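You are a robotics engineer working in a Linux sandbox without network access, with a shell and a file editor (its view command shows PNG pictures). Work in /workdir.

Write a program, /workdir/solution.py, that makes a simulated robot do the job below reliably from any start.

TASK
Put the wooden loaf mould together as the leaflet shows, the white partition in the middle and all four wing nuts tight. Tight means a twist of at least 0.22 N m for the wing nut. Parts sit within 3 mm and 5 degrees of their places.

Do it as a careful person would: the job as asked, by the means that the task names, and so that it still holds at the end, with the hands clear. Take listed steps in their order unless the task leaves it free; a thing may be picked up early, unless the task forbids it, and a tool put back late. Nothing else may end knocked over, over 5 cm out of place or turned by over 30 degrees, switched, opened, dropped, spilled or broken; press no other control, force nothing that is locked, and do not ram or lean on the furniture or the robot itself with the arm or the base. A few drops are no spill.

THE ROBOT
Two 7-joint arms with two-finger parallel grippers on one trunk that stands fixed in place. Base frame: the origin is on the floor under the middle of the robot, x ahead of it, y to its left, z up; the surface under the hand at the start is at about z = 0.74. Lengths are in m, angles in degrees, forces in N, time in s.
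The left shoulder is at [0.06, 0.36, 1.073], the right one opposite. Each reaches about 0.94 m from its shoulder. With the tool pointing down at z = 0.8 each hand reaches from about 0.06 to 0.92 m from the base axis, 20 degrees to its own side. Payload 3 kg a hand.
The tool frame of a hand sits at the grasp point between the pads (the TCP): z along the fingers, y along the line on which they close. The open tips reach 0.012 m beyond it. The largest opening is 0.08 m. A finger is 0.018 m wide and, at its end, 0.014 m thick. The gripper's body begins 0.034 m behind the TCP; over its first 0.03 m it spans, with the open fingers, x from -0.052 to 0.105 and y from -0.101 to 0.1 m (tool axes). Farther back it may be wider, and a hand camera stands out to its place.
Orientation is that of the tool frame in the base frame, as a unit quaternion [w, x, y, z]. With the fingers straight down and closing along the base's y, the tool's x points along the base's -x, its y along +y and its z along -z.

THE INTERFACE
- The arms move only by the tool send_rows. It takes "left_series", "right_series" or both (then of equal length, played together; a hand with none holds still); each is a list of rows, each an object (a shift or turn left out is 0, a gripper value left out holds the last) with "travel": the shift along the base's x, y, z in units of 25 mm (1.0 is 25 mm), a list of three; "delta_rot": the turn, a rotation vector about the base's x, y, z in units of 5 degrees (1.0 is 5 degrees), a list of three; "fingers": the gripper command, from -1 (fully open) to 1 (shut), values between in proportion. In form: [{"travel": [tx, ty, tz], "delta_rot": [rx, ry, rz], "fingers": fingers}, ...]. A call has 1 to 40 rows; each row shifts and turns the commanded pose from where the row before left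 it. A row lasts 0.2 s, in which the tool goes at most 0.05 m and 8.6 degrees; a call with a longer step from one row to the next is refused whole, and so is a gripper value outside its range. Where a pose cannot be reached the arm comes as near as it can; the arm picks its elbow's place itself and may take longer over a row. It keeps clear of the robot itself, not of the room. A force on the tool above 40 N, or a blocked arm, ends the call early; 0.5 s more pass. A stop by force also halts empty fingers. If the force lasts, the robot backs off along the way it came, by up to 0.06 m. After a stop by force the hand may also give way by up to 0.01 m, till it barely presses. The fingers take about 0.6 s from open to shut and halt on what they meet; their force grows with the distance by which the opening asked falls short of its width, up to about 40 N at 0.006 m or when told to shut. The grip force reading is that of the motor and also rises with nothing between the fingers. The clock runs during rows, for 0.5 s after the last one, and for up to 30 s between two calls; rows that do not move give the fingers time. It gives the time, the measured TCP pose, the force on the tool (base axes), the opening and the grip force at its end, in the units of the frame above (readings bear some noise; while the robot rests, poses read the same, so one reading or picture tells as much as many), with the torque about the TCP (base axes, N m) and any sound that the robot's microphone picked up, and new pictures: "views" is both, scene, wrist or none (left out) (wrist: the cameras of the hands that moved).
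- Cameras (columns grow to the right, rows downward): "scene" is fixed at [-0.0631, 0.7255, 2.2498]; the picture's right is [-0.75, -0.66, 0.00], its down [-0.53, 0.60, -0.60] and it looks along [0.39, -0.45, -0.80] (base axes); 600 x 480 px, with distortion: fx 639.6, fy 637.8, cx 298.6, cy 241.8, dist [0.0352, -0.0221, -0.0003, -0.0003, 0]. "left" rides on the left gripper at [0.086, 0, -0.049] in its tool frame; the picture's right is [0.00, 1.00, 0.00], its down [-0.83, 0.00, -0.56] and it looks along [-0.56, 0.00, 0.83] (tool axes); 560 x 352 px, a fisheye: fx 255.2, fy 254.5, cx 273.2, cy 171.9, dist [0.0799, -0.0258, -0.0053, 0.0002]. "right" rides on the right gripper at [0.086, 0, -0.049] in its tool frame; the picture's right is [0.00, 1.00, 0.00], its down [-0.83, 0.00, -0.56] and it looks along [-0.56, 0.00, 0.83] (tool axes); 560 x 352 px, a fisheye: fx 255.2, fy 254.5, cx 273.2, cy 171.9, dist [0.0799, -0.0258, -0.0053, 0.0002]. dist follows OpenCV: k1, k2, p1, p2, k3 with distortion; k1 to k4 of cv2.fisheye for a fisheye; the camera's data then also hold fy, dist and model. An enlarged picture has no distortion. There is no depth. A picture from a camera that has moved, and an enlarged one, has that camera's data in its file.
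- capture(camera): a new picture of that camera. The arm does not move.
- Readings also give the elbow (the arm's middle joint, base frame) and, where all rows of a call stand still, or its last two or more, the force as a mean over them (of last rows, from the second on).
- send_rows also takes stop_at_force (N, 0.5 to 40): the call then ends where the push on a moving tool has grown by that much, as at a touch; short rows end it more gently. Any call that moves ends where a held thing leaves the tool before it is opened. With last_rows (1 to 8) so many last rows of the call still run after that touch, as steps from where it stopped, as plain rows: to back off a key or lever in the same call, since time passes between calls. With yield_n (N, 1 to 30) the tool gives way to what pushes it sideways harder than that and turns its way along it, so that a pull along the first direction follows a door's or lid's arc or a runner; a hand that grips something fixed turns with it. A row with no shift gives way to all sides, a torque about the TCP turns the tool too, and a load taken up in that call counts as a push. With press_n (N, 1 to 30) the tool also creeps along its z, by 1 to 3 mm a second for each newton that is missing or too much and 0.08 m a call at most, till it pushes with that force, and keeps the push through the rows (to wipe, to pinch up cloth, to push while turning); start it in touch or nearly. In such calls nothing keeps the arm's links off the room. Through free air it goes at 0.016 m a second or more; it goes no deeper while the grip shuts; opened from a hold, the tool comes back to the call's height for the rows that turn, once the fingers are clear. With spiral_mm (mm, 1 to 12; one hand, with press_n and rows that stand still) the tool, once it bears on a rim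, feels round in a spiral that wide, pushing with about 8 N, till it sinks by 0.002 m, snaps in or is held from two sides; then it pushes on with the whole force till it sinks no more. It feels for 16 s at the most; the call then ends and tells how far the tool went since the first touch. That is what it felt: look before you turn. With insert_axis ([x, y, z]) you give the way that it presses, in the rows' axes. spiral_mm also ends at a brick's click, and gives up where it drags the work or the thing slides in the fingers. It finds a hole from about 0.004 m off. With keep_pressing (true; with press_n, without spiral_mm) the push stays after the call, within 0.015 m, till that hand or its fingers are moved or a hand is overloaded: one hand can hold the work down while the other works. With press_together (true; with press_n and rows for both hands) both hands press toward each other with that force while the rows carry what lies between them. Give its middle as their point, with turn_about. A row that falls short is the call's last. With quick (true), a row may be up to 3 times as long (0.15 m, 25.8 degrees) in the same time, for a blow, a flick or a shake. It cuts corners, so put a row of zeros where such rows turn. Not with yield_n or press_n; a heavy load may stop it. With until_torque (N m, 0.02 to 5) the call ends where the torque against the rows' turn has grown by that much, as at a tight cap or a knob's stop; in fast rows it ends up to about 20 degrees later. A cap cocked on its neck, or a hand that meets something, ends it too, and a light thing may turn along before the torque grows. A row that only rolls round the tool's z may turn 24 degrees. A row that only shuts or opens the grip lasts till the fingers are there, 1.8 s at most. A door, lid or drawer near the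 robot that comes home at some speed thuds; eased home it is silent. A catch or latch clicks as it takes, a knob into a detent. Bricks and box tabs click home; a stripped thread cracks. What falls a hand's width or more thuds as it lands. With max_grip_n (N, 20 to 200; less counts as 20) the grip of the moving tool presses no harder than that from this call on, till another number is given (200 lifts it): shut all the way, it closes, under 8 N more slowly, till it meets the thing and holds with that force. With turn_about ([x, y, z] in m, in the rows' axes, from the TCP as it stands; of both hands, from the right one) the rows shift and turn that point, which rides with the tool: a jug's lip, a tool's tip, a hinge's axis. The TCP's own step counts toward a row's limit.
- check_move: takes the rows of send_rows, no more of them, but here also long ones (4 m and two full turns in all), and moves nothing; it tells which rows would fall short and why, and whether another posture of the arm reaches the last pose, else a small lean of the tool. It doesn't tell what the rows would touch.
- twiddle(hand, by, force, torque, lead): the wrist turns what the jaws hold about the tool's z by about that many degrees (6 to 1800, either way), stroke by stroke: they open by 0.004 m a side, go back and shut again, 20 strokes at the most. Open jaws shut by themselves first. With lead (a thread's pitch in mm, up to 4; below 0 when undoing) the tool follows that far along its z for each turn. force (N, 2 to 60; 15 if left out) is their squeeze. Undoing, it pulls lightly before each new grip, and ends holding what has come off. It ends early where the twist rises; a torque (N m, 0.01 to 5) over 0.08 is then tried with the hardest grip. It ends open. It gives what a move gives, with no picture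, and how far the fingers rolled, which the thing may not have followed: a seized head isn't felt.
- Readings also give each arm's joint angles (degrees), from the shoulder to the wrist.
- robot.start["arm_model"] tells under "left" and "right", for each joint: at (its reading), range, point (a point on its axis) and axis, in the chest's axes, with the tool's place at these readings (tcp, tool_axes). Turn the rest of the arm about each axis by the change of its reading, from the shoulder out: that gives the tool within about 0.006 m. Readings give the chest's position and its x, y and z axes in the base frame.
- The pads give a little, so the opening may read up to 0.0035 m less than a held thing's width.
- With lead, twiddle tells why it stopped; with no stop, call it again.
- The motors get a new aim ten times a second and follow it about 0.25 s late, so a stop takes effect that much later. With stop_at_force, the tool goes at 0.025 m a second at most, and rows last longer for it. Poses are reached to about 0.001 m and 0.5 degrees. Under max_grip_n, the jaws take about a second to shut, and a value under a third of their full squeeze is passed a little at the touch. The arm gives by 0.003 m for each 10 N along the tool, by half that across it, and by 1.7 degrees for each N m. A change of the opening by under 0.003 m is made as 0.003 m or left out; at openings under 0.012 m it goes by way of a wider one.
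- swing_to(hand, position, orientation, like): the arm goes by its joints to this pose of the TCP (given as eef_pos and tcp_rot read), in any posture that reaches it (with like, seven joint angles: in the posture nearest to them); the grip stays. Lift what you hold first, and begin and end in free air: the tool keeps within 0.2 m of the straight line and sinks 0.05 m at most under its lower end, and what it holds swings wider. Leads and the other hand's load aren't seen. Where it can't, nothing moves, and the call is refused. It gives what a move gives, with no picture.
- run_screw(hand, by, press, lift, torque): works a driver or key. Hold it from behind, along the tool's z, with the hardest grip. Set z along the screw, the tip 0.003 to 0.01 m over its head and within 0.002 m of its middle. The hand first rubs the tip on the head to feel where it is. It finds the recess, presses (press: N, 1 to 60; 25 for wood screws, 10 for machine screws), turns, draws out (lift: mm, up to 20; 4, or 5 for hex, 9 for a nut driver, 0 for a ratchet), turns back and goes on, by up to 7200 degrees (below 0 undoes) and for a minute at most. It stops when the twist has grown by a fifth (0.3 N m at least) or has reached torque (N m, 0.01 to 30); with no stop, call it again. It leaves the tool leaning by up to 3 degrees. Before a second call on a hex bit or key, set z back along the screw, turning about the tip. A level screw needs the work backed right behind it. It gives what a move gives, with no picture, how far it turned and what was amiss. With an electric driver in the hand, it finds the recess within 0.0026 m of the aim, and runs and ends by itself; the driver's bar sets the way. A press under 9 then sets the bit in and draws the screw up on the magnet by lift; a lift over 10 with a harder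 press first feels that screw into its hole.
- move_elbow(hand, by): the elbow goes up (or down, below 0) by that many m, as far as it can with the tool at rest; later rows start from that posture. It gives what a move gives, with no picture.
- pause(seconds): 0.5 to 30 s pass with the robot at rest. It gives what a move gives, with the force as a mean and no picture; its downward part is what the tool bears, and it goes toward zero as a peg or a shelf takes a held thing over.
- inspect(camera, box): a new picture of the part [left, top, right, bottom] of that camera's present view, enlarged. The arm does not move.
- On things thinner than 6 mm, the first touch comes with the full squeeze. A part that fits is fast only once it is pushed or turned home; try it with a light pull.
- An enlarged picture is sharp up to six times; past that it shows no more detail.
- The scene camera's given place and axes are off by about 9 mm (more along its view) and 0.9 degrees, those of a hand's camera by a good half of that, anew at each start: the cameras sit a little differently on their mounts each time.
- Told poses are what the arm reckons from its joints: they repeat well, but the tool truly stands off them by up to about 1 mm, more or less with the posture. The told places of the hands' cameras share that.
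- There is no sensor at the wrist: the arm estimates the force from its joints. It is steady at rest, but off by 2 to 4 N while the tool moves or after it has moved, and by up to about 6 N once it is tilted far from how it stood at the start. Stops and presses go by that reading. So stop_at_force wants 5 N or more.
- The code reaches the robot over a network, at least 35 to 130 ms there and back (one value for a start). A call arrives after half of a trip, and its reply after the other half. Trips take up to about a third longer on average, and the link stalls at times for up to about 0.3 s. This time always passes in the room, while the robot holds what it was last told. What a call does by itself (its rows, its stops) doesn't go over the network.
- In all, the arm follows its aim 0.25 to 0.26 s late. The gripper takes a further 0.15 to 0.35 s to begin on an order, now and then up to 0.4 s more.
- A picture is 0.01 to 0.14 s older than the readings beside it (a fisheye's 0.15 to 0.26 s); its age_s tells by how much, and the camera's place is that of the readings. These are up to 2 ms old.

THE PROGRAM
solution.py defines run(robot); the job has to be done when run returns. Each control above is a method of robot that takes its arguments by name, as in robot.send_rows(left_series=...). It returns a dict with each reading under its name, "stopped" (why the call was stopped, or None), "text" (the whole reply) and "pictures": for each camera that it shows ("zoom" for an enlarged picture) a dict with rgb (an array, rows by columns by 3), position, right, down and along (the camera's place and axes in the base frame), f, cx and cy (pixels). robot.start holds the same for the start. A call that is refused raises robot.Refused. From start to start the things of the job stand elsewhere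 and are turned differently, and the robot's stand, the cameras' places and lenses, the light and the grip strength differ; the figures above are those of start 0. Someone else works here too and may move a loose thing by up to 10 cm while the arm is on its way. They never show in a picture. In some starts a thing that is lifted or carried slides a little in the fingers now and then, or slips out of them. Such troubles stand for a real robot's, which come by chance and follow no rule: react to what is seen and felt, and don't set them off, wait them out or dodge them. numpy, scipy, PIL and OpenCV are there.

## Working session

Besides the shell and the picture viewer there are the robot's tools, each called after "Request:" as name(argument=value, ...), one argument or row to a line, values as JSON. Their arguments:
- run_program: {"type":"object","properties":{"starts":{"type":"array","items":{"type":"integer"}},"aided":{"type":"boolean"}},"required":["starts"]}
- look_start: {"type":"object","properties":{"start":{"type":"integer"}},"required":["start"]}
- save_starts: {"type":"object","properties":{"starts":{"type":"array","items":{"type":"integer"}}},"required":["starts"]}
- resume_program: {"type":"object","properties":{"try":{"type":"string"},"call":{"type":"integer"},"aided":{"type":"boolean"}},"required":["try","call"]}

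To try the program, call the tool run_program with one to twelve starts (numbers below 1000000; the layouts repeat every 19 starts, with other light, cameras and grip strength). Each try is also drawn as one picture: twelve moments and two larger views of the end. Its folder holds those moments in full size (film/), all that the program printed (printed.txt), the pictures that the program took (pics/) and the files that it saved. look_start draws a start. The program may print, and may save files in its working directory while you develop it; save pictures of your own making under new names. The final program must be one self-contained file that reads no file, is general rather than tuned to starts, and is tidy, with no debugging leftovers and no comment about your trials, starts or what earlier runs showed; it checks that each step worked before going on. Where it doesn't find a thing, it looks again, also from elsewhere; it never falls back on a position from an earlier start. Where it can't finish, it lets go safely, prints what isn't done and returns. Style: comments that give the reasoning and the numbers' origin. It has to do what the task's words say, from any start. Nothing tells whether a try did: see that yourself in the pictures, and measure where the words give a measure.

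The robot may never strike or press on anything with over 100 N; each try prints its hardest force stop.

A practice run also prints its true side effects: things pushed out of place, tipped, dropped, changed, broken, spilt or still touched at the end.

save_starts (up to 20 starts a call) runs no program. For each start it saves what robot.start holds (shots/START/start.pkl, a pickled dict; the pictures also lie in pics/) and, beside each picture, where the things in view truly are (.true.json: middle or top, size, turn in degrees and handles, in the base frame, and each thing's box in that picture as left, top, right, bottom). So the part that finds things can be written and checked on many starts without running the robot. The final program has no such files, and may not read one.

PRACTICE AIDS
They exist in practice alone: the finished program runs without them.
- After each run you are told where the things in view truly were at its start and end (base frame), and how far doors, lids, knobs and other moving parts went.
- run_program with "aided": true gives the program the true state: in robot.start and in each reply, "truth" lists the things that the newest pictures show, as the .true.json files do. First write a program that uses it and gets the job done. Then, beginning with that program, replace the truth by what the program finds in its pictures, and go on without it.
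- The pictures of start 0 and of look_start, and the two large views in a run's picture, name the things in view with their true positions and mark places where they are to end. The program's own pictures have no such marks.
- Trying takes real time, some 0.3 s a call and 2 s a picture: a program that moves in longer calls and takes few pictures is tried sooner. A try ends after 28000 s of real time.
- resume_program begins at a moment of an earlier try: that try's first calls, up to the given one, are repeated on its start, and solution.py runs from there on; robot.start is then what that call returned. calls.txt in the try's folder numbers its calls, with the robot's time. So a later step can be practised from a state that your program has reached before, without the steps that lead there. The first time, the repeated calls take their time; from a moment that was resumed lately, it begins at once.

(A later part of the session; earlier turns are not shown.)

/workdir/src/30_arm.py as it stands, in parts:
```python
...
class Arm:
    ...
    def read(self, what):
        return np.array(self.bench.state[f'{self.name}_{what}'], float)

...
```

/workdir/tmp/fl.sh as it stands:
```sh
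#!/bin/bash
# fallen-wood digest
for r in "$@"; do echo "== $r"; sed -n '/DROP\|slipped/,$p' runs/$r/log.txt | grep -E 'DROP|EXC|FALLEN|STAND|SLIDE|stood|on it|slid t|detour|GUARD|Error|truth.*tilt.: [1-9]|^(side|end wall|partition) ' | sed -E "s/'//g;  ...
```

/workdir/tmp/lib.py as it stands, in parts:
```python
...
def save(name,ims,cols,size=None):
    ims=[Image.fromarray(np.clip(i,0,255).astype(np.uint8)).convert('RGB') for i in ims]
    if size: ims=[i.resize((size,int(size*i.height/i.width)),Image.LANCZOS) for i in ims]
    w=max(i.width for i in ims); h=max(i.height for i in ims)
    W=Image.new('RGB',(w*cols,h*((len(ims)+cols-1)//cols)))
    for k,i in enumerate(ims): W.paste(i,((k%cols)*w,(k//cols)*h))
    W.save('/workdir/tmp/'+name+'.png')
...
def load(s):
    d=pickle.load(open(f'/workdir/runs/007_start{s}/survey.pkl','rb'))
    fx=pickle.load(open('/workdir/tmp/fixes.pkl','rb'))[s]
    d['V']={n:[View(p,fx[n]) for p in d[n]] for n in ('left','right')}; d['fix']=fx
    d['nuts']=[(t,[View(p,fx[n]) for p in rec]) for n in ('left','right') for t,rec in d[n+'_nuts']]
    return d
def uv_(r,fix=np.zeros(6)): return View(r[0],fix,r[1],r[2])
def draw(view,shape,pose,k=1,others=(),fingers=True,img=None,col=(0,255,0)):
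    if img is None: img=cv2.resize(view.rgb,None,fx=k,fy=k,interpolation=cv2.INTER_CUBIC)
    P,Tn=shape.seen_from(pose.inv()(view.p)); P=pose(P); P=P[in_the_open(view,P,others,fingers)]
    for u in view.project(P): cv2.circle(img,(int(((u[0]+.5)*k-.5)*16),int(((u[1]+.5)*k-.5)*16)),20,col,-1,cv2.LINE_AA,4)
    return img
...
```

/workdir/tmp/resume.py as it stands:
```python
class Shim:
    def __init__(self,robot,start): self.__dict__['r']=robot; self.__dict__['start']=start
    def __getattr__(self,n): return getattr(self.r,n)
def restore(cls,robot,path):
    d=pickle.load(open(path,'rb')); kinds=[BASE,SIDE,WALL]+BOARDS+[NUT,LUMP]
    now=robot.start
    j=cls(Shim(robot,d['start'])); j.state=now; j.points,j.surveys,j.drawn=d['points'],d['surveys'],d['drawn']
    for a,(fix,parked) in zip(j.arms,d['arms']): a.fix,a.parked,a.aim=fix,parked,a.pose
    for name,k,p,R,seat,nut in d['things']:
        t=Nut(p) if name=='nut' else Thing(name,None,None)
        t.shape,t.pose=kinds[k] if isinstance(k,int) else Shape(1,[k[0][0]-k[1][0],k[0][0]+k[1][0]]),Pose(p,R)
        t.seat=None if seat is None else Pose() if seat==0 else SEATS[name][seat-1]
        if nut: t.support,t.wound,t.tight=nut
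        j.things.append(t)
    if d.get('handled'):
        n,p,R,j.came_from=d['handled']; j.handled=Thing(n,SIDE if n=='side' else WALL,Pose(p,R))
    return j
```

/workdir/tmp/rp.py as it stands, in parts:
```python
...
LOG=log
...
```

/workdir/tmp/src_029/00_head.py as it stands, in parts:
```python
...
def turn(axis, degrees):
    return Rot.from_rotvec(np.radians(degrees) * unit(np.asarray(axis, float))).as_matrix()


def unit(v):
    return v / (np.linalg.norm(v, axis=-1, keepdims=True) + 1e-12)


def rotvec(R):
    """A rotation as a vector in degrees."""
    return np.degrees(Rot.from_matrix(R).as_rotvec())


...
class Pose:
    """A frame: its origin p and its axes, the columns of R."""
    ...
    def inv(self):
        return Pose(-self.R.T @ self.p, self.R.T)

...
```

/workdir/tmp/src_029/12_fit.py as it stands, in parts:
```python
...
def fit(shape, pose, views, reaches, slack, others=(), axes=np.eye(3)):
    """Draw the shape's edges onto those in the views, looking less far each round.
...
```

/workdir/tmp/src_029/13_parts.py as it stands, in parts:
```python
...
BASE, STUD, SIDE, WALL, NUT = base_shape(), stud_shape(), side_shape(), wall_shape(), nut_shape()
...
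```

```bash
cd /workdir; cat src/20_kin.py; grep -h -B1 -A4 'detour' runs/0{28,29,30,31}_start*/log.txt | grep -E 'detour' | sort | uniq -c; tmp/fl.sh 031_start4 031_start6 031_start14 031_start16 | cut -c1-150 | grep -v truth
```

```text
class Chain:
    """An arm's kinematics from robot.start['arm_model'], in the base frame."""
    REST = np.radians([0, -10, 0, 130, 0, 58, 0])  # elbow up, as the arms start

    def __init__(self, model, chest):
        self.at = np.radians(model['at'])
        short = np.outer([7, 7, 7, 2, 7, 7, 7], [1, -1])  # of the stops; near things need the elbow's whole fold
        self.low, self.high = np.radians(model['range'] + short).T
        self.point = np.array(model['point']) + chest
        self.axis = unit(np.array(model['axis']))
        self.K = np.array([np.cross(np.eye(3), a) for a in self.axis])
        self.KK = self.K @ self.K
        u, _, vt = np.linalg.svd(np.array(model['tool_axes']).T)
        self.tool = Pose(np.array(model['tcp']) + chest, u @ vt)
        self.clockwise = np.sign(self.axis[6] @ self.tool.R[:, 2])  # the last joint's way, seen along the fingers

    def fk(self, q):
        """The tool's pose, and each joint's point and axis."""
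        d = (q - self.at)[:, None, None]
        turns = np.eye(3) + np.sin(d) * self.K + (1 - np.cos(d)) * self.KK
        R, t = np.eye(3), np.zeros(3)
        points, axes = np.empty((7, 3)), np.empty((7, 3))
        for i in range(7):
            points[i], axes[i] = R @ self.point[i] + t, R @ self.axis[i]
            R = R @ turns[i]
            t = points[i] - R @ self.point[i]
        return Pose(t, R) @ self.tool, points, axes

    def forearm(self, q):
        joints = self.fk(q)[1]
        return rod(joints[3], joints[5], 0.06) + rod(joints[5], joints[6], 0.05)

    def ik(self, q, goal, rest=None, steps=40):
        """Joints near q for this pose, with the elbow drawn toward rest if given; or None."""
        q = np.array(q, float)
        for i in range(steps):
            tool, points, axes = self.fk(q)
            e = np.concatenate([goal.p - tool.p, 0.3 * cv2.Rodrigues(goal.R @ tool.R.T)[0].ravel()])
            J = np.concatenate([np.cross(axes, tool.p - points).T, 0.3 * axes.T])
            inv = J.T @ np.linalg.inv(J @ J.T + 2e-4 * np.eye(6))
            dq = inv @ e
            if rest is not None and i < steps - 15:
                pull = 0.3 * (rest - q) * [1, 1, 1, 1, 1, 1, 0]
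                dq += pull - inv @ (J @ pull)
            elif np.abs(e).max() < 2e-4:
                return q
            q = np.clip(q + dq / max(1, np.abs(dq).max() / 0.4), self.low, self.high)
        return None

    def strain(self, q):
        """How awkward a posture is: far from rest, near a stop, or nearly stretched."""
        near = np.maximum(0.25 - np.minimum(q - self.low, self.high - q), 0)
        return np.linalg.norm((q - self.REST)[:6]) + 4 * near.sum()

    def bulge(self, a, b):
        """How far the tool swings out of the straight line as the joints go from one posture to another."""
        places = np.array([self.fk(q)[0].p for q in np.linspace(a, b, 5)])
        return np.linalg.norm(places - np.linspace(places[0], places[-1], 5), axis=1).max()

    def postures(self, goal):
        """Elbow-up postures that reach the pose, the easiest first."""
        found = []
        for roll in (-45, -150, 60):
            q = self.ik(np.r_[self.REST[:6], np.radians(roll)], goal, self.REST)
            if q is not None and all(np.abs(q - other).max() > 0.5 for other in found):
                found.append(q)
        return sorted(found, key=self.strain)


     23    detour 2 3
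      4    detour 4 5
     10    detour 4 6
      2    detour 6 8
      1    detour 8 5
      1 EXC carry_on > stand_up > put_aside > travel > detour > swing > g > call > call > _answer: it found no way there; nothing moved
== 031_start4
DROP side [ 0.5779,-0.2079, 0.9042]
put_next > put_side > travel > line > send: harness drop
FALLEN side [ 0.5716,-0.1776, 0.7609] [ 0.  ,-0.95, 0.31] 0.5194
STAND side right lean 30 [-0.02  ,-0.0127, 0.033 ] 0.08 [  2., 30.,  9.,109., 17., 64., -6.] 0
   stood -0.2 t=267.6 [ 0.5231,-0.2675, 0.8608] F [ 0.2,-0.4,-0.6] T [0.59,0.17,0.11] op 0.0659 q7 -149 
STAND side right lean 66 [0.02 ,0.   ,0.056] 0.038 [  -8.,  -5., -13., 158.,  86.,  64.,-150.] 0
   stood 0.5 t=300.0 [ 0.529 ,-0.2608, 0.8052] F [ 0.3,-0.3,-3. ] T [ 0.04,-0.12,-0.03] op 0.0238 q7 17 
side right [0.   ,0.   ,0.053] 0.04 0.681
put_next > take > take > grasp: the side has been moved
   detour 4 5
side right [0.   ,0.   ,0.053] 0.04 0.7419
side left [0.   ,0.   ,0.053] 0.04 1.124
DROP side [0.5236,0.0438,0.9055]
FALLEN side [0.5011,0.0821,0.7573] [-0.03, 1.  , 0.04] 0.6609
STAND side left lean 22 [-0.    , 0.0037, 0.033 ] 0.08 [ 11., 27., 14.,117., 13., 52., 45.] 0
   stood 0.8 t=650.8 [0.4563,0.1352,0.8817] F [-0.9,-1. ,-1.6] T [-0.25,-0.41, 0.03] op 0.0659 q7 -155 
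STAND side left lean 78 [0.   ,0.   ,0.055] 0.038 [ 55., 49.,  1., 84.,-38.,117.,-27.] 0
   stood -0.3 t=686.0 [0.453 ,0.1358,0.7997] F [-0.6, 0. ,-3.7] T [-0.25,-0.3 , 0.08] op 0.0241 q7 -149 
side left [0.   ,0.   ,0.053] 0.04 1.117
end wall right [0.   ,0.   ,0.053] 0.026 0.8425
put_next > put_wall > travel > line > send > send > g > call: the end wall slipped out of the fingers
FALLEN end wall [ 0.5046,-0.3802, 0.762 ] [-0.,-1.,-0.] 0.6995
SLIDE end wall right [-0.06 , 0.048, 0.   ] 6 lean 15 [  2., 10., -2.,143.,-21., 37.,-42.]
   on it 0.6 t=864.9 [ 0.5026,-0.3849, 0.7819] F [ 0.4,-1.1, 2.1] T [ 0.15,-0.03,-0.11] op 0.0000 q7 -40 
   slid t=866.3 [ 0.4921,-0.3744, 0.7814] F [ 1.3,-1.6, 3.4] T [-0.03, 0.  , 0.05] op 0.0076 q7 -39 stopped in row 5 (right hand): the force on the to
stand_up > slide_out: the end wall has been slid into the open
FALLEN end wall [ 0.4927,-0.3716, 0.7576] [-0.  , 0.96, 0.27] 0.6191
SLIDE end wall right [-0.048, 0.036, 0.   ] 5 lean 15 [  2.,  9., -2.,145.,-22., 36.,-41.]
   on it 3.2 t=996.6 [ 0.49  ,-0.3775, 0.7799] F [ 1.4,-1. , 2.2] T [0.16,0.11,0.14] op 0.0000 q7 -34 
   slid t=998.9 [ 0.455 ,-0.3545, 0.7829] F [ 0.6,-0.8, 1.9] T [ 0.07,-0.13, 0.05] op 0.0101 q7 -29 stopped in row 9 (right hand): the force on the to
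FALLEN end wall [ 0.4568,-0.3488, 0.7582] [-0.22,-0.98,-0.01] 0.7019
STAND end wall left lean 25 [ 0.03  ,-0.0127, 0.033 ] 0.08 [ 65., 53.,  5., 75.,-36., 47., 86.] 0
   stood -2.9 t=1156.1 [ 0.4334,-0.295 , 0.8185] F [-0.5, 6.9,-2.9] T [-0.26,-0.83,-0.57] op 0.0652 q7 -44 
STAND end wall left lean 42 [0.015,0.   ,0.059] 0.024 [ 11., 45., 47.,117., 18., -1.,112.] 0
   stood 0.1 t=1194.0 [0.4614,0.0688,0.7989] F [-0.6, 1.1,-2.4] T [-0.33,-0.32,-0.02] op 0.0097 q7 -169 
end wall left [0.   ,0.   ,0.053] 0.026 1.108
end wall left [0.   ,0.   ,0.053] 0.026 1.771
partition right [0.   ,0.   ,0.053] 0.026 0.8143
GUARD wood done
== 031_start6
DROP side [ 0.7044,-0.2238, 0.8851]
put_next > put_side > travel > line > send: harness drop
side right [0.   ,0.   ,0.053] 0.04 1.732
side left [0.   ,0.   ,0.053] 0.04 1.463
DROP side [0.5645,0.1472,0.8509]
   detour 4 6
side left [0.   ,0.   ,0.053] 0.04 1.408
end wall right [0.   ,0.   ,0.053] 0.026 1.05
   detour 2 3
put_next > put_wall > travel > line > send > send > g > call: the end wall slipped out of the fingers
FALLEN end wall [ 0.63  ,-0.4029, 0.751 ] [-0., 1.,-0.] 0.6917
STAND end wall right lean 36 [-0.03 , 0.011, 0.033] 0.08 [  5., 18., -1.,137.,-89., 26.,-47.] 0
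   stood -0.5 t=645.1 [ 0.653 ,-0.2941, 0.8204] F [1.8,0. ,1. ] T [-0.21, 0.36, 0.22] op 0.0651 q7 -180 
STAND end wall right lean 42 [-0.03 , 0.   , 0.059] 0.024 [ 22., 22.,  2.,121.,-60., 51.,-51.] 0
   stood -5.7 t=682.4 [ 0.6572,-0.3145, 0.7992] F [-1.9,-0.6,-1.4] T [-0.01, 0.22,-0.51] op 0.0090 q7 -187 
end wall right [0.   ,0.   ,0.053] 0.026 0.7439
put_next > take > take > grasp: the end wall has been moved
end wall right [0.   ,0.   ,0.053] 0.026 0.6376
end wall left [0.   ,0.   ,0.053] 0.026 2.617
DROP end wall [0.6936,0.1992,0.9214]
put_next > put_wall > travel > line > send: harness drop
FALLEN end wall [0.6653,0.2129,0.7579] [-0.09, 0.99,-0.11] 0.7411
STAND end wall left lean 32 [-0.03 , 0.011, 0.033] 0.08 [ -26.,  27.,  29., 127.,-117.,   4., -94.] 0
   stood 2.1 t=1021.7 [0.6589,0.192 ,0.8206] F [ 1.8,-0.6, 6.5] T [ 0.4 ,-0.37,-0.18] op 0.0651 q7 -135 
STAND end wall left lean 42 [-0.03 , 0.   , 0.059] 0.024 [ 31., 72., -7., 31.,-16.,113.,-35.] 0
stand_up > take > take > grasp: the end wall has been moved
FALLEN end wall [0.6873,0.1991,0.751 ] [-0., 1.,-0.] 0.719
STAND end wall left lean 48 [-0.015 , 0.0107, 0.033 ] 0.073 [  20.,  28.,   5., 124.,-101.,  38., -39.] 0
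stand_up > take > take > shift > line > send > send > g > call: the end wall slipped out of the fingers
FALLEN end wall [0.6808,0.1963,0.751 ] [ 0., 1.,-0.] 0.7053
STAND end wall left lean 48 [-0.015 , 0.0107, 0.033 ] 0.073 [  19.,  28.,   6., 125.,-103.,  37., -38.] 0
   stood 0.2 t=1333.7 [0.6419,0.1947,0.8064] F [ 0.2,-3. , 3.1] T [0.36,0.1 ,0.15] op 0.0651 q7 -133 
STAND end wall left lean 42 [-0.015,-0.   , 0.056] 0.024 [  -1.,  65.,  12.,  46.,  14., 104.,-144.] 0
   stood -0.3 t=1363.6 [0.6162,0.1833,0.7967] F [-1.5,-0.9, 5. ] T [ 0.59,-0.4 , 0.16] op 0.0096 q7 31 
end wall left [0.   ,0.   ,0.053] 0.026 2.485
put_next > put_wall > travel: a pose is out of reach
FALLEN end wall [0.5824,0.1441,0.751 ] [0.,1.,0.] 0.7265
STAND end wall left lean 36 [-0.03 , 0.011, 0.033] 0.08 [  4., 18., 10.,137., 86., 25., 47.] 0
   stood 0.0 t=1539.1 [0.61  ,0.1912,0.8209] F [-1.1,-3.2, 3.9] T [0.45,0.01,0.36] op 0.0651 q7 -151 
STAND end wall left lean 42 [-0.015,-0.   , 0.056] 0.024 [  -2.,  54.,  11.,  66.,  15.,  95.,-146.] 0
   stood -0.9 t=1569.0 [0.6231,0.1941,0.8014] F [-0.2,-1.8, 5.3] T [ 0.47,-0.24,-0.12] op 0.0096 q7 28 
end wall left [0.   ,0.   ,0.053] 0.026 2.497
partition right [0.   ,0.   ,0.053] 0.026 1.496
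GUARD wood done
== 031_start14
DROP side [ 0.4983,-0.1329, 0.9057]
put_next > put_side > travel > line > send: harness drop
FALLEN side [ 0.5105,-0.147 , 0.7828] [0.07,0.01,1.  ] 0.6804
side right [0.   ,0.   ,0.053] 0.04 0.9659
side left [-0.02 , 0.   , 0.053] 0.04 1.934
DROP side [0.5449,0.1157,0.9054]
   detour 4 6
side left [-0.06 , 0.   , 0.053] 0.04 3.404
end wall left [0.   ,0.   ,0.053] 0.026 0.9194
end wall right [0.   ,0.   ,0.053] 0.026 1.43
DROP end wall [ 0.6413,-0.2101, 0.9213]
put_next > put_wall > travel > line > send: harness drop
end wall right [0.   ,0.   ,0.053] 0.026 1.551
partition right [0.   ,0.   ,0.053] 0.026 1.003
GUARD wood done
== 031_start16
DROP side [0.7451,0.1336,0.9047]
put_next > put_side > travel > line > send: harness drop
FALLEN side [0.7555,0.1353,0.7833] [0.08,0.06,0.99] 0.6616
side right [0.   ,0.   ,0.053] 0.04 1.886
side left [0.   ,0.   ,0.053] 0.04 2.447
put_next > take > take > grasp: the side has been moved
   detour 4 6
FALLEN side [0.7313,0.1398,0.7829] [0.08,0.07,0.99] 0.6811
side left [0.   ,0.   ,0.053] 0.04 2.128
end wall left [0.   ,0.   ,0.053] 0.026 1.141
end wall right [0.   ,0.   ,0.053] 0.026 3.352
DROP end wall [ 0.6899,-0.2566, 0.9703]
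put_next > put_wall > travel > line > send: harness drop
end wall right [0.   ,0.   ,0.053] 0.026 3.356
partition right [0.   ,0.   ,0.053] 0.026 1.837
GUARD wood done
```

```bash
cd /workdir; grep -B8 -A12 'a pose is out of reach$' runs/031_start6/log.txt | cut -c1-200; grep -l 'a pose is out of reach' runs/0[23]*/log.txt
```

```text
   stood -0.3 t=1363.6 [0.6162,0.1833,0.7967] F [-1.5,-0.9, 5. ] T [ 0.59,-0.4 , 0.16] op 0.0096 q7 31 
end wall left [0.   ,0.   ,0.053] 0.026 2.485
   travel t 1372 [0.6154,0.1813,0.889 ] top 0.89 off 0.8 0.3 elbow 0.03 sunk 0.00 q7 -7
   refit [-0.4147,-0.651 ,-0.0103] [ 0.  ,-0.  , 0.82] 0.4954 50
   [k045]
   shut t=1380.9 [0.6153,0.1807,0.7995] F [ 0.5,-3.1, 2.3] T [ 0.37, 0.03,-0.05] op 0.0096 q7 -106 
   hold [-8.7128,-0.0115, 4.652 ] [ -0.  ,-25.73, -0.02] 0.4093 22 op 0.0096
   [k046]
EXC carry_on > put_next > put_wall > travel: a pose is out of reach
TROUBLE 8 t 1384
PRINT a pose is out of reach; looking again
   aside [0.6154,0.1813,0.779 ] lean 26 [ 21., 29.,  2.,111.,-30., 55.,-46.]
CHECKPOINT pre9 t 1392
   travel t 1397 [0.33,0.52,1.08] top 1.08 off 0.4 0.3 elbow 0.11 sunk 0.03 q7 16
   travel t 1439 [0.33,0.52,1.08] top 1.12 off 0.7 0.4 elbow 0.01 sunk 0.00 q7 2
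mould [ 0.6332,-0.063 , 0.7393] 0.6613
   in place side [-0.0943, 0.446 ,-0.0051] 0.7274
   in place side [0.0651,0.0429,0.1236] 0.76
   in place end wall [-0.4457, 0.2356,-0.126 ] 0.7463
   search [9.8,9.7,4.3,4.3,3.9,3.9,3.8,3.7,3.6,3.6,3.5,3.4]
      fallen [0.5825,0.1443,0.7498] [0.01,1.  ,0.03] 0.7716 967
runs/031_start6/log.txt
```

View /workdir/runs/031_start6/k046_hold.jpg

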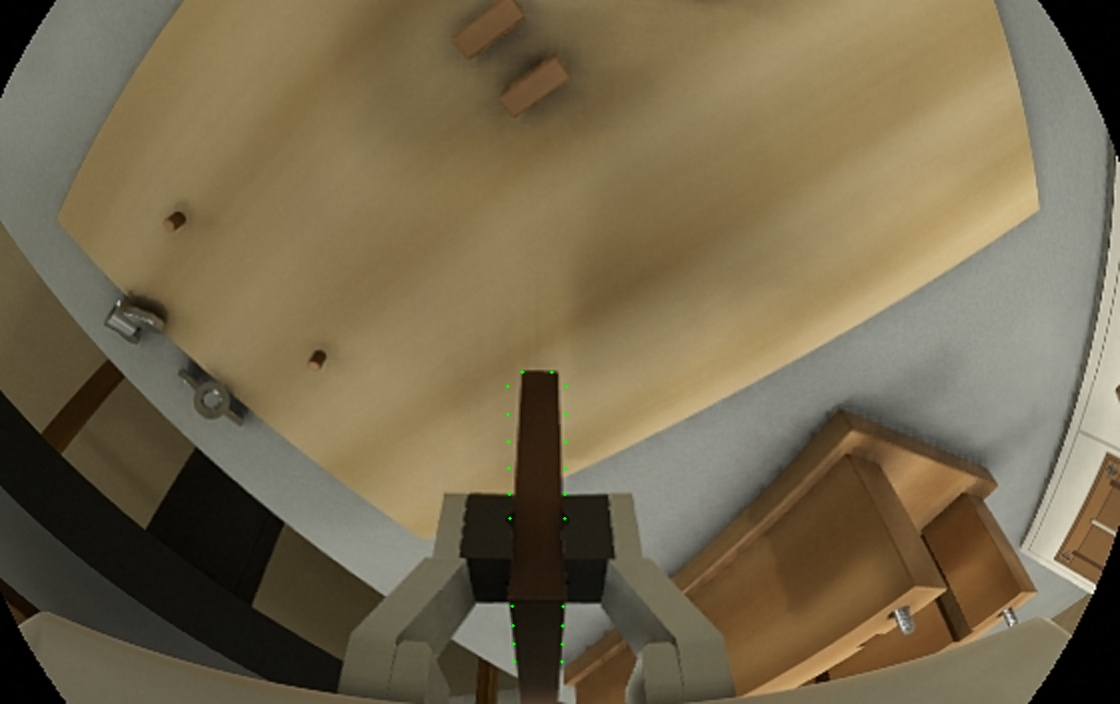

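```bash
cd /workdir; awk '$0 ~ /t ?=? ?13[89][0-9]/' runs/031_start6/calls.txt | cut -c1-220 | head; grep -n '138[0-9]\.\|139[0-9]\.' runs/031_start6/calls.txt | cut -c1-200 | head -20; grep -h '^   hold' runs/0{29,30,31}_start*/log.txt | sed -E 's/.*\] ([0-9.]+) ([0-9]+) op.*/\1 \2 &/' | sort -n | head -30 | cut -c1-140
```

```text
769:769 1380.9 s send_rows
770:770 1382.5 s send_rows
771:771 1383.7 s pause
772:772 1383.8 s capture
773:773 1386.5 s send_rows
774:774 1388.9 s send_rows
775:775 1390.1 s send_rows
776:776 1391.8 s send_rows
777:777 1396.7 s send_rows
778:778 1398.3 s send_rows
0.3258 24    hold [-12.3152, -0.371 , -2.5148] [-0.23,-0.58,-0.01] 0.3258 24 op 0.009
0.342 54    hold [ 4.1282,-0.4509,-2.2725] [-0.23, 0.26,-0.37] 0.342 54 op 0.0097 16
0.3504 42    hold [  0.687 , -0.5673,-11.9209] [-0.33, 0.02,-0.21] 0.3504 42 op 0.0097 16
0.356 52    hold [10.1233,-0.2938,-6.5878] [-0.16,-0.13,-0.21] 0.356 52 op 0.0097 16
0.4093 22    hold [-8.7128,-0.0115, 4.652 ] [ -0.  ,-25.73, -0.02] 0.4093 22 op 0.0096
0.4133 63    hold [-1.0648,-0.0251,-1.9926] [ 0.21,-0.61, 0.01] 0.4133 63 op 0.0651 13
0.4389 48    hold [-2.2374,-0.1187,-4.4414] [-0.14,-0.28, 0.07] 0.4389 48 op 0.009 13
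0.448 42    hold [ -0.1781, -0.2468,-12.0479] [-0.15, 0.4 ,-0.14] 0.448 42 op 0.0097 16
0.4665 40    hold [ 8.8642,-0.046 ,-4.1961] [ 0.04, 0.4 ,-0.11] 0.4665 40 op 0.0097 16
0.495 30    hold [-0.9737,-0.0289, 0.8174] [-0.12,-0.1 , 0.11] 0.495 30 op 0.0647 13
0.5364 26    hold [ -1.2636,  0.125 ,-10.8637] [ 0.19, 0.99,-0.01] 0.5364 26 op 0.0097 16
0.557 26    hold [-8.4759,-0.1556,-9.1642] [-0.07, 0.58,-0.08] 0.557 26 op 0.0096
0.5622 52    hold [-0.0483, 0.1823, 0.0743] [0.11,0.05,0.04] 0.5622 52 op 0.0238
0.5658 52    hold [-0.1778,-0.0741, 0.8045] [-0.01, 0.2 ,-0.24] 0.5658 52 op 0.0097
0.5716 54    hold [-2.8046, 0.409 , 2.06  ] [ 0.28,-1.  ,-0.22] 0.5716 54 op 0.0097 16
0.5731 34    hold [-3.9762, 0.0343, 1.3893] [ 0.03, 3.18,-0.01] 0.5731 34 op 0.0238
0.5755 54    hold [-1.4672,-0.1118, 0.4872] [-0.11, 1.56, 0.1 ] 0.5755 54 op 0.0097
0.5789 53    hold [-3.0521,-0.025 , 0.9298] [0.11,4.42,0.13] 0.5789 53 op 0.0651
0.5815 52    hold [ 0.2194,-0.0891,-0.5094] [-0.06,-0.24, 0.01] 0.5815 52 op 0.0238
0.5861 50    hold [-0.4473,-0.0544, 0.7265] [-0.02, 0.47,-0.04] 0.5861 50 op 0.0097
0.5903 56    hold [-0.8891,-0.0252, 0.9555] [-0.07, 0.94, 0.  ] 0.5903 56 op 0.0097
0.5919 56    hold [-0.9595, 0.0513, 1.9925] [-0.02, 1.02, 0.14] 0.5919 56 op 0.0097
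0.5939 34    hold [ 0.0737, 0.0375,-0.138 ] [ 0.03,-0.08,-0.02] 0.5939 34 op 0.0239
0.6005 54    hold [ 1.3011,-0.0446,-0.4795] [ 0.  ,-1.38,-0.01] 0.6005 54 op 0.0097
0.6031 52    hold [-0.9561, 0.147 , 1.3076] [ 0.17, 1.01,-0.05] 0.6031 52 op 0.0097
0.6075 54    hold [-0.4585, 0.1095,-0.2386] [0.02,0.64,0.13] 0.6075 54 op 0.0097 1
0.6114 54    hold [ 0.1717,-0.1584,-1.0505] [-0.1 ,-0.26, 0.12] 0.6114 54 op 0.0096
0.6183 54    hold [-2.1114, 0.3092, 2.0271] [0.17,0.44,0.17] 0.6183 54 op 0.0097 16
0.6246 54    hold [-0.9588, 0.1901, 1.4032] [ 0.2 , 0.31,-0.13] 0.6246 54 op 0.0097 1
0.625 58    hold [-0.9273,-0.0435, 1.4691] [-0.03, 0.98,-0.06] 0.625 58 op 0.0097
```

```bash
cd /workdir; ls tmp/t7*.py tmp/t6[5-9].py; grep -l whold tmp/*.py; cat $(grep -l whold tmp/t*.py | tail -1); sed -n 1,165p src/12_fit.py
```

```text
tmp/t65.py
tmp/t66.py
tmp/t7.py
tmp/t70.py
tmp/t71.py
tmp/t72.py
tmp/t73.py
tmp/t74.py
class Shape:
    """A thing as the edges that it shows and the convex solids that hide them."""
    def __init__(self, spacing, *corners):
        self.spacing, self.cones, self.solids = spacing, [], []
        self.body = Boxes(*corners)
        self.marks = np.zeros((0, 4, 3))  # point, tangent and the normals of the two faces that meet

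    def edge(self, a, b, face, other=None, spacing=None):
        a, b = np.array(a, float), np.array(b, float)
        n = max(1, int(round(np.linalg.norm(b - a) / (spacing or self.spacing))))
        rest = [unit(b - a), face, face if other is None else other]
        self.marks = np.r_[self.marks, [[a + (b - a) * (i + 0.5) / n, *rest] for i in range(n)]]

    def ring(self, centre, radius, face, rim=False, n=16):
        """A level circle: a hole's mouth, or with rim a round body's edge."""
        for a in np.arange(n) * 2 * np.pi / n:
            out = np.array([np.cos(a), np.sin(a), 0])
            self.marks = np.r_[self.marks, [[centre + radius * out, np.cross(Z, out), face, out if rim else face]]]

    def solid(self, normals, points):
        normals = unit(np.array(normals, float))
        self.solids.append((normals, (normals * points).sum(1)))

    def block(self, low, high):
        self.solid([X, Y, Z, -X, -Y, -Z], np.array([high] * 3 + [low] * 3, float))

    def box(self, low, high, skip=()):
        """A box with its twelve edges, less those between the pairs of faces in skip."""
        ends = np.array([low, high], float)
        for i, j, k in ((0, 1, 2), (1, 2, 0), (2, 0, 1)):
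            for u in (0, 1):
                for v in (0, 1):
                    if {'-+'[u] + 'xyz'[j], '-+'[v] + 'xyz'[k]} not in skip:
                        line = ends.copy()
                        line[:, j], line[:, k] = ends[u, j], ends[v, k]
                        self.edge(*line, np.eye(3)[j] * (2 * u - 1), np.eye(3)[k] * (2 * v - 1))
        self.block(low, high)

    def add(self, other, pose):
        """Take in another shape that stands upright at this pose."""
        self.marks = np.r_[self.marks, other.marks @ pose.R.T + np.outer([1, 0, 0, 0], pose.p)]
        self.cones += [(pose(foot), *sizes) for foot, *sizes in other.cones]
        self.solids += [(n @ pose.R.T, offsets + n @ pose.R.T @ pose.p) for n, offsets in other.solids]
        self.body += other.body.at(pose)

    def hides(self, points, eye, margin):
        """Which points the solids, grown by margin, hide from the eye (all in the shape's frame)."""
        hidden = np.zeros(len(points), bool)
        for normals, offsets in self.solids:
            out, rate = points @ normals.T - offsets - margin, (eye - points) @ normals.T
            at = -out / np.where(np.abs(rate) < 1e-9, 1e-9, rate)
            enter = np.where(rate <= -1e-9, at, 0).max(1, initial=0)
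            hidden |= enter < np.where(rate > -1e-9, at, 1).min(1, initial=1)
        return hidden

    def seen_from(self, eye):
        """Points and tangents of the edges that show from there, outlines of round parts included."""
        points, tangents, face, other = self.marks.transpose(1, 0, 2)
        sight = unit(eye - points)
        keep = ((face * sight).sum(1) > 0.03) | ((other * sight).sum(1) > 0.03)
        points, tangents = [points[keep]], [tangents[keep]]
        for foot, r0, height, r1, n in self.cones:
            d = eye - foot
            cosine = (r0 + (r1 - r0) * d[2] / height) / (np.hypot(d[0], d[1]) + 1e-9)
            if abs(cosine) < 0.95:
                for side in (-1, 1):
                    a = np.arctan2(d[1], d[0]) + side * np.arccos(cosine)
                    out = np.array([np.cos(a), np.sin(a), 0])
                    run = (r1 - r0) * out + height * Z
                    points.append(foot + r0 * out + np.outer((np.arange(n) + 0.5) / n, run))
                    tangents.append(np.tile(unit(run), (n, 1)))
        points, tangents = np.concatenate(points), np.concatenate(tangents)
        keep = ~self.hides(points, eye, -0.0002) & (np.abs((tangents * unit(eye - points)).sum(1)) < 0.96)
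        return points[keep], tangents[keep]


def finger_shape(opening):
    shape = Shape(0.002)
    for low, high in finger_corners(opening):
        shape.block(low, high)
    return shape


def in_the_open(view, points, others=(), fingers=True):
    """Which points the view shows, past the fingers and the other (shape, pose) pairs."""
    ok = view.inside(points)
    screens = list(others) + ([(finger_shape(view.opening), view.tool)] if fingers and view.tool else [])
    for shape, pose in screens:
        back = pose.inv()
        ok &= ~shape.hides(back(points), back(view.p), 0.0006)
    return ok


def find_edges(view, points, tangents, reach):
    """Look across each expected edge, reach (m) either way, for a step in colour.

    Gives the found pixel, the edge's normal there, metres per pixel and the step's strength (0 to 1).
    """
    uv = view.project(points)
    along = unit(view.project(points + 1e-4 * tangents) - uv)
    across = along[:, ::-1] * [1, -1]
    scale = np.linalg.norm(points - view.p, axis=1) / view.f[0]
    step = np.maximum(reach / scale / 8, 0.3)
    tones, blur = view.tones(np.median(step) * 0.9)
    offsets = np.arange(-10, 11)[:, None, None] * step[:, None, None, None] * across[:, None, None]
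    spread = np.array([-1.5, 0, 1.5])[:, None] * blur * along[:, None, None]
    profile = sample(tones, uv[:, None, None] + offsets + spread).mean(2)
    rise = np.linalg.norm(profile[:, 2:] - profile[:, :-2], axis=2) / (2 * step[:, None]) * blur
    low, mid, high = rise[:, :-2], rise[:, 1:-1], rise[:, 2:]
    strength = mid ** 2 / (mid ** 2 + 0.04 ** 2) * ((mid >= low) & (mid > high))  # grain gives about 0.01
    k = (strength * mid ** 0.25 * np.exp(-(np.arange(-8, 9) / 8) ** 2)).argmax(1)
    low, mid, high, strength = (a[np.arange(len(k)), k] for a in (low, mid, high, strength))
    peak = (k - 8 + np.clip((low - high) / (2 * (low - 2 * mid + high) - 1e-9), -0.5, 0.5)) * step
    return uv + peak[:, None] * across, across, scale, strength


def edge_sightings(shape, pose, views, reach, others=(), fingers=True):
    sightings = []
    for view in views:
        points, tangents = shape.seen_from(pose.inv()(view.p))
        keep = in_the_open(view, pose(points), others, fingers)
        if keep.sum() > 3:
            found = find_edges(view, pose(points[keep]), tangents[keep] @ pose.R.T, reach)
            sightings.append((view, points[keep], *found))
    return sightings


def edge_misses(sightings, pose):
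    """How far (m) each expected edge lies off the found one."""
    return np.concatenate([((view.project(pose(points)) - uv) * across).sum(1) * scale
                           for view, points, uv, across, scale, _ in sightings])


def nudged(pose, change):
    return Pose(pose.p + change[:3], cv2.Rodrigues(np.array(change[3:], float))[0] @ pose.R)


def fit(shape, pose, views, reaches, slack, others=(), axes=np.eye(3)):
    """Draw the shape's edges onto those in the views, looking less far each round.

    slack: how far the pose may well be off, in m along and degrees about the axes.
    Gives the pose, the share of its edges that were found in place, and their number.
    """
    axes = np.kron(np.eye(2), axes)
    stiff = axes @ np.diag(np.r_[slack[:3], np.radians(slack[3:])] ** -2.0) @ axes.T
    prior = pose
    for reach in reaches:
        sightings = edge_sightings(shape, pose, views, reach, others)
        if not sightings:
            return pose, 0.0, 0
        scale, strength = (np.concatenate([s[i] for s in sightings]) for i in (4, 5))
        noise = np.maximum(0.3 * reach, 0.6 * scale)
        miss = edge_misses(sightings, pose)
        J = np.array([edge_misses(sightings, nudged(pose, e * 1e-5)) - miss for e in np.eye(6)]).T / 1e-5
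        off = np.r_[pose.p - prior.p, np.radians(rotvec(pose.R @ prior.R.T))]
        change = np.zeros(6)
        for _ in range(4):
            # Neighbouring points on an edge share their errors, so each counts as a third.
            weight = strength / (1 + ((miss + J @ change) / noise) ** 2) ** 2 / noise ** 2 / 3
            change = -np.linalg.solve(J.T @ (J * weight[:, None]) + stiff, J.T @ (weight * miss) + stiff @ off)
        pose = nudged(pose, change)
    agree = strength * np.exp(-((miss + J @ change) / (1.5 * noise)) ** 2)
    return pose, float(agree.mean()), len(agree)
```

```bash
cd /workdir; cat tmp/lib.py tmp/rp.py; ls runs/031_start6/whold13*; grep -n 'outline' src/*.py | head
```

```text
import glob,pickle,time,sys
from PIL import Image
for f in sorted(glob.glob('/workdir/src/[0-9]*.py')): exec(compile(open(f).read(),f,'exec'))
def log(*a): print(*[(np.array2string(np.round(x,4),separator=',',suppress_small=True) if isinstance(x,np.ndarray) else ('%.4g'%x if isinstance(x,float) else x)) for x in a])
def save(name,ims,cols,size=None):
    ims=[Image.fromarray(np.clip(i,0,255).astype(np.uint8)).convert('RGB') for i in ims]
    if size: ims=[i.resize((size,int(size*i.height/i.width)),Image.LANCZOS) for i in ims]
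    w=max(i.width for i in ims); h=max(i.height for i in ims)
    W=Image.new('RGB',(w*cols,h*((len(ims)+cols-1)//cols)))
    for k,i in enumerate(ims): W.paste(i,((k%cols)*w,(k//cols)*h))
    W.save('/workdir/tmp/'+name+'.png')
def rect(view,pose,hx,hy,res):
    xs=np.arange(-hx,hx,res)+res/2; ys=np.arange(-hy,hy,res)+res/2
    G=np.stack([*np.meshgrid(xs,-ys),np.zeros((len(ys),len(xs)))],-1)
    uv=view.project(pose(G)).astype(np.float32)
    return cv2.remap(view.rgb,uv[...,0],uv[...,1],cv2.INTER_CUBIC)
STARTS=[0,2,5,6,8,9,10,11,12,14,18]
def load(s):
    d=pickle.load(open(f'/workdir/runs/007_start{s}/survey.pkl','rb'))
    fx=pickle.load(open('/workdir/tmp/fixes.pkl','rb'))[s]
    d['V']={n:[View(p,fx[n]) for p in d[n]] for n in ('left','right')}; d['fix']=fx
    d['nuts']=[(t,[View(p,fx[n]) for p in rec]) for n in ('left','right') for t,rec in d[n+'_nuts']]
    return d
def uv_(r,fix=np.zeros(6)): return View(r[0],fix,r[1],r[2])
def draw(view,shape,pose,k=1,others=(),fingers=True,img=None,col=(0,255,0)):
    if img is None: img=cv2.resize(view.rgb,None,fx=k,fy=k,interpolation=cv2.INTER_CUBIC)
    P,Tn=shape.seen_from(pose.inv()(view.p)); P=pose(P); P=P[in_the_open(view,P,others,fingers)]
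    for u in view.project(P): cv2.circle(img,(int(((u[0]+.5)*k-.5)*16),int(((u[1]+.5)*k-.5)*16)),20,col,-1,cv2.LINE_AA,4)
    return img
import json
def truth(s):
    tr=json.load(open(f'/workdir/shots/{s%19}/pics/000_scene.true.json')); return tr if isinstance(tr,list) else tr['things']
def start(s): return pickle.load(open(f'/workdir/shots/{s}/start.pkl','rb'))
def chains(s):
    st=start(s); return {n:Chain(st['arm_model'][n],np.array(st['chest position'])) for n in ('left','right')}
def things_of(s):
    o=[]
    for name,k,p,R in pickle.load(open('/workdir/tmp/worlds.pkl','rb'))[s]:
        sh=([BASE,SIDE,WALL]+BOARDS)[k] if name!='leaflet' else Shape(1,[k[0][0]-k[1][0],k[0][0]+k[1][0]])
        o.append(Thing(name,sh,Pose(p,R)))
    return o
def st(*a,**k): pass
def keep(*a,**k): pass
exec(open('/workdir/tmp/resume.py').read())
class FakeRobot:
    class Refused(Exception): pass
    def __init__(self,start): self.start=dict(start)
def offline(path,cls=None):
    d=pickle.load(open(path,'rb')); return restore(cls or Job,FakeRobot(d['start']),path)
def put(arm,q,opening=0.08):
    p=arm.chain.fk(q)[0]; s=arm.bench.state; x,y,z,w=Rot.from_matrix(p.R).as_quat()
    s[arm.name+'_eef_pos']=p.p; s[arm.name+'_tcp_rot']=[w,x,y,z]; s[arm.name+'_joint angles']=np.degrees(q); s[arm.name+'_opening']=opening; arm.aim=p
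def dump(*a): pass
exec(open('/workdir/tmp/lib.py').read())
LOG=log
def quiet(*a): pass
def views_of(run,n): return [uv_(r,fix) for r,fix in pickle.load(open(f'/workdir/runs/{run}/survey{n}.pkl','rb'))]
def parked(j):
    for a in j.arms: put(a,a.chain.postures(Pose([0.33,0.52*a.sign,1.08],hand_axes(25*a.sign)))[0])
def first(run):
    s=int(run.split('start')[1]); j=Job.__new__(Job); Woodwork.__init__(j,FakeRobot(start(s%19))); j.duds=[]; parked(j)
    V=views_of(run,1)
    for h in (V[:7],V[7:]):
        miss,pts,near=cross_rays(h,feature_pairs(h)); j.points=np.r_[j.points,pts[(np.abs(miss)<0.002)&(near>0.12)&(near<0.9)&(pts[:,2]<1.03)]]
    j.find_parts(V); return j
def sketch(j,part=None,extra=()):
    img=np.full((375,600,3),255,np.uint8)
    for b,col in [(t.body,(255,0,0) if t is part else (0,0,255) if t.name=='nut' else (0,0,0)) for t in j.things]+[(b,(0,160,0)) for b in extra]:
        for m,h,a in zip(b.middle,b.half,b.axes):
            c=m+cube(0*X,h)@a; uv=np.stack([(0.6-c[:,1])/0.002,(1.0-c[:,0])/0.002],1)
            cv2.polylines(img,[cv2.convexHull(np.int32(uv))],True,col,1)
    return img
runs/031_start6/whold1317.pkl
runs/031_start6/whold1330.pkl
runs/031_start6/whold1353.pkl
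runs/031_start6/whold1359.pkl
runs/031_start6/whold1383.pkl
src/12_fit.py:57:        """Points and tangents of the edges that show from there, outlines of round parts included."""
src/13_parts.py:85:    """A wing nut: z from its seat to its wings, x along them. The wings' outline is radius, height."""
src/17_find.py:81:    def scores(self, maps, outline, p, R):
src/17_find.py:83:        points, tangents, face, other = np.float32(outline.marks).transpose(1, 0, 2)
src/17_find.py:92:        return total / np.sqrt(count) - 200 * np.maximum(TABLE - 0.003 - p[:, 2] + np.abs(R[:, 2]) @ outline.body.half[0], 0)
src/17_find.py:100:        dice, outline, n = np.random.default_rng(0), Shape(half[0] / 4, (-half, half)), 400000
src/17_find.py:101:        outline.box(-half, half)
src/17_find.py:110:        score = np.concatenate([self.scores(wide, outline, p[i:i + 4000], R[i:i + 4000]) for i in range(0, n, 4000)])
src/17_find.py:113:            score = self.scores(edges, outline, p, R)
src/17_find.py:119:                gain = self.scores(edges, outline, *new) - score
```

```bash
cd /workdir; cat src/18_things.py; cat > tmp/t75.py <<'E'
exec(open('/workdir/tmp/rp.py').read())
r,fix,hp,hR,side,pp,pR=pickle.load(open(sys.argv[1],'rb'))
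v=uv_(r,fix); hold=Pose(hp,hR); sh=SIDE if side else WALL
LOG(hp,hR,v.opening)
hand=v.tool; down=unit(-hand.R[2]*[1,0,1]); across=np.cross(Y,down)
def fitted(shape,slid, aside, swivel, slack):
    guess = Pose(slid * down + aside * across, turn(Y, swivel)) @ hold
    return fit(shape, hand @ guess, [v], (0.004, 0.002, 0.001, 0.0005),(slack, 0.0003, 0.003, 0.4, 3, 0.4), axes=hand.R @ np.c_[across, Y, down])
for s in np.arange(-3,7)*0.004:
    p,su,c=fitted(sh,s,0,0,0.0002); h=hand.inv()@p; LOG(s,(h@hold.inv()).p*1000,rotvec(h.R@hold.R.T).round(1),su,c)
save('a',[draw(v,sh,hand@hold,3)],1)
E
python tmp/t75.py runs/031_start6/whold1383.pkl
```

```text
class Thing:
    """Something on the table, as last seen. Once it is part of the mould, seat is its pose on the base."""
    def __init__(self, name, shape, pose, support=1.0):
        self.name, self.shape, self.pose, self.support = name, shape, pose, support
        self.seat, self.lifts = None, 0

    @property
    def body(self):
        return self.shape.body.at(self.pose)

    @property
    def fallen(self):
        """Whether a side or wall does anything but stand on the table or a board, or lean in its cleats."""
        return tilt(self.pose) > 25 or self.pose.p[2] > BASE_TOP - 0.003

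    @property
    def outline(self):
        """The edges to look for in a side or wall."""
        return self.shape if tilt(self.pose) < 10 else WHOLE[self.shape]


def screens(things, but=None):
    return [(thing.shape, thing.pose) for thing in things if thing is not but and thing.shape is not NUT]


def both_ways(poses):
    return [pose.turned(Z, flip) for pose in poses for flip in (0, 180)]


def alike(pose, guesses):
    """A thing's last pose, and those of the guesses that it may have been moved to."""
    return [pose] + [guess for guess in guesses if guess.gap(pose)[0] < 0.15 and guess.gap(pose)[1] < 90]


def best_matches(name, shapes, guesses, views, count, others):
    """Up to count things of these shapes, fitted from the guessed poses, that keep clear of each other."""
    found = [Thing(name, shape, *fit(shape, guess, views, (0.006, 0.003, 0.0015), (0.01, 0.01, 0.004, 1, 1, 4),
                                     screens(others))[:2]) for shape in shapes for guess in guesses]
    chosen = []
    for thing in sorted(found, key=lambda t: -t.support):
        if thing.support > 0.43 and all(thing.body.gap(other.body) > -0.004 for other in chosen + others):
            chosen.append(thing)
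    return chosen[:count]


def resting(shape, R, floor):
    """The pose of a side or wall in this attitude, with its middle above the origin and its lowest edge on the floor."""
    return Pose((floor + np.abs(R[2]) @ shape.body.half[0]) * Z - R @ MIDDLE, R)


def flipped(pose, axis):
    """A side or wall turned over about one of its own axes."""
    return pose @ Pose(MIDDLE, turn(axis, 180)) @ Pose(-MIDDLE)


def best_fallen(name, shape, guesses, views, others):
    """The side or wall that fits best from these poses of its middle, however it lies; a list of one or none."""
    if shape is SIDE:  # the outline doesn't tell where the grooves are
        guesses = guesses + [guess @ Pose(R=turn(X, 180)) for guess in guesses]
    taken, centred = bulk(others) + Boxes([(0, -1, 0), (2, 1, TABLE)]), Shape(1)
    centred.add(WHOLE[shape], Pose(-MIDDLE))

    def tried(middle, slack=(0.01, 0.01, 0.01, 10, 10, 10)):
        """The fitted pose with its support, less 0.03 for each further millimetre that it reaches into other things."""
        middle, support, count = fit(centred, middle, views, (0.004, 0.003, 0.002, 0.0015), slack, screens(others))
        log('      fallen', middle.p, middle.R[2].round(2), support, count)
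        return support * (count > 60) + 30 * min(shape.body.at(middle @ Pose(-MIDDLE)).gap(taken) + 0.001, 0), middle

    fits = [tried(guess) for guess in guesses]
    # A fit may catch on some of the edges only, above all on the long ones; so the best are shaken and fitted again.
    spread = np.r_[0.05 * shape.body.half[0, 0], 0.002, 0.002, np.radians([5, 2, 2])]
    for i, shake in enumerate(np.random.default_rng(0).normal(size=(15, 6)) * spread):
        fits.sort(key=lambda f: -f[0])
        fits.append(tried(fits[i % 3][1] @ nudged(Pose(), shake)))
    support, middle = max(fits, key=lambda f: f[0])
    # The pictures tell its slant to 6 degrees only, so it is taken to lie level if that fits nearly as well.
    axis = np.abs(middle.R[2]).argmax()
    up = middle.R[:, axis] * np.sign(middle.R[2, axis])
    if angle(up, Z) < 10:
        level = middle.turned(np.cross(up, Z), angle(up, Z))
        share, level = max((tried(Pose([*level.p[:2], floor + shape.body.half[0, axis]], level.R), (0.01, 0.01, 1e-5, 0.001, 0.001, 10))
                            for floor in (TABLE, BOARD, BASE_TOP, SIDE_TOP)), key=lambda f: f[0])
        middle = level if share > support - 0.06 else middle
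    return [Thing(name, shape, middle @ Pose(-MIDDLE), support)] if support > 0.47 else []


def way_up(part, before, came_from):
    """A fallen part's pose, with its top where it most likely was. It hardly turns about the upright as it
    falls, and it topples the way that it was carried."""
    poses = [part.pose, flipped(part.pose, Y)]
    poses += [flipped(pose, X) for pose in poses if part.shape is WALL]
    carried = unit(part.pose(MIDDLE) - came_from)
    return max((pose for pose in poses if tilt(pose) < 115),
               key=lambda pose: np.trace(before.R.T @ pose.R) + 0.5 * pose.R[:, 2] @ carried)


def brightness(wall, views, others):
    """The median grey value of a wall's faces and top."""
    marks = [((x, s * WALL_HALF[1], z), s * Y) for x in (-0.03, 0, 0.03) for z in (0.03, 0.05) for s in (-1, 1)]
    points, normals = np.array(marks + [((x, 0, HEIGHT), Z) for x in (-0.03, 0, 0.03)]).transpose(1, 0, 2)
    points, normals, greys = wall.pose(points), normals @ wall.pose.R.T, []
    for view in views:
        seen = in_the_open(view, points, screens(others, wall)) & ((unit(view.p - points) * normals).sum(1) > 0.3)
        greys += list(sample(view.rgb, view.project(points))[seen].mean(1))
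    return np.median(greys)


def find_leaflet(points):
    """The leaflet as a slab through the points that stand higher than any part; a list of one or none."""
    high = points[(points[:, 2] > 0.77) & (np.abs(points[:, 1]) < 0.5) & (points[:, 0] < 1.15)]
    top = high[high[:, 2] > 0.85]
    if len(top) < 8:
        return []
    best = np.zeros(len(high), bool)
    for a, b, c in top[np.random.default_rng(0).integers(len(top), size=(300, 3))]:
        near = np.abs((high - a) @ unit(np.cross(b - a, c - a) + 1e-9)) < 0.004
        best = max(best, near, key=np.sum)
    sheet = high[best]
    normal = np.linalg.svd(sheet - sheet.mean(0), full_matrices=False)[2][2]
    normal *= np.sign(normal[2])
    across = unit(np.cross(Z, normal))
    frame = Pose(sheet.mean(0), np.array([across, np.cross(normal, across), normal]).T)
    wide = np.sort(frame.inv()(sheet)[:, 0])
    low, high = (np.array([TABLE, 1.01]) - frame.p[2]) / frame.R[2, 1]
    # The sheet is 0.42 m wide, so it can't reach farther than that from either end of its print.
    left, right = min(wide[-2] - 0.42, wide[1]), max(wide[1] + 0.42, wide[-2])
    return [Thing('leaflet', Shape(1, [(left, low, -0.1), (right, high, 0.003)]), frame)]
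[0.   ,0.   ,0.053] [[-1., 0., 0.],
 [ 0., 1., 0.],
 [ 0., 0.,-1.]] 0.0096
-0.012 [  0.3832, -0.1631,-11.3265] [-0.1,-0.4,-0. ] 0.0941 46
-0.008 [-0.3058,-0.4104,-6.4926] [-0.3, 0.3,-0. ] 0.1509 50
-0.004 [-0.1675,-0.2377,-2.1663] [-0.2, 0.2, 0. ] 0.1621 56
0 [-0.1167, 0.0055, 1.7015] [-0. , 0.1,-0. ] 0.3086 60
0.004 [ 0.8605,-0.0111, 2.7013] [-0. ,-0.9,-0. ] 0.2846 60
0.008 [0.9775,0.2301,7.5468] [ 0.2,-1.1,-0.1] 0.1745 56
0.012 [ 1.4339, 0.0896,12.1432] [ 0.1,-1.6,-0. ] 0.122 52
0.016 [-0.202 ,-0.1133,16.125 ] [-0.1, 0.2, 0.1] 0.1259 50
0.02 [ 0.711 ,-0.0759,20.6284] [-0.1,-0.8, 0. ] 0.06832 50
0.024 [-0.1545, 0.0696,25.5919] [ 0. , 0.2,-0. ] 0.06273 49
```

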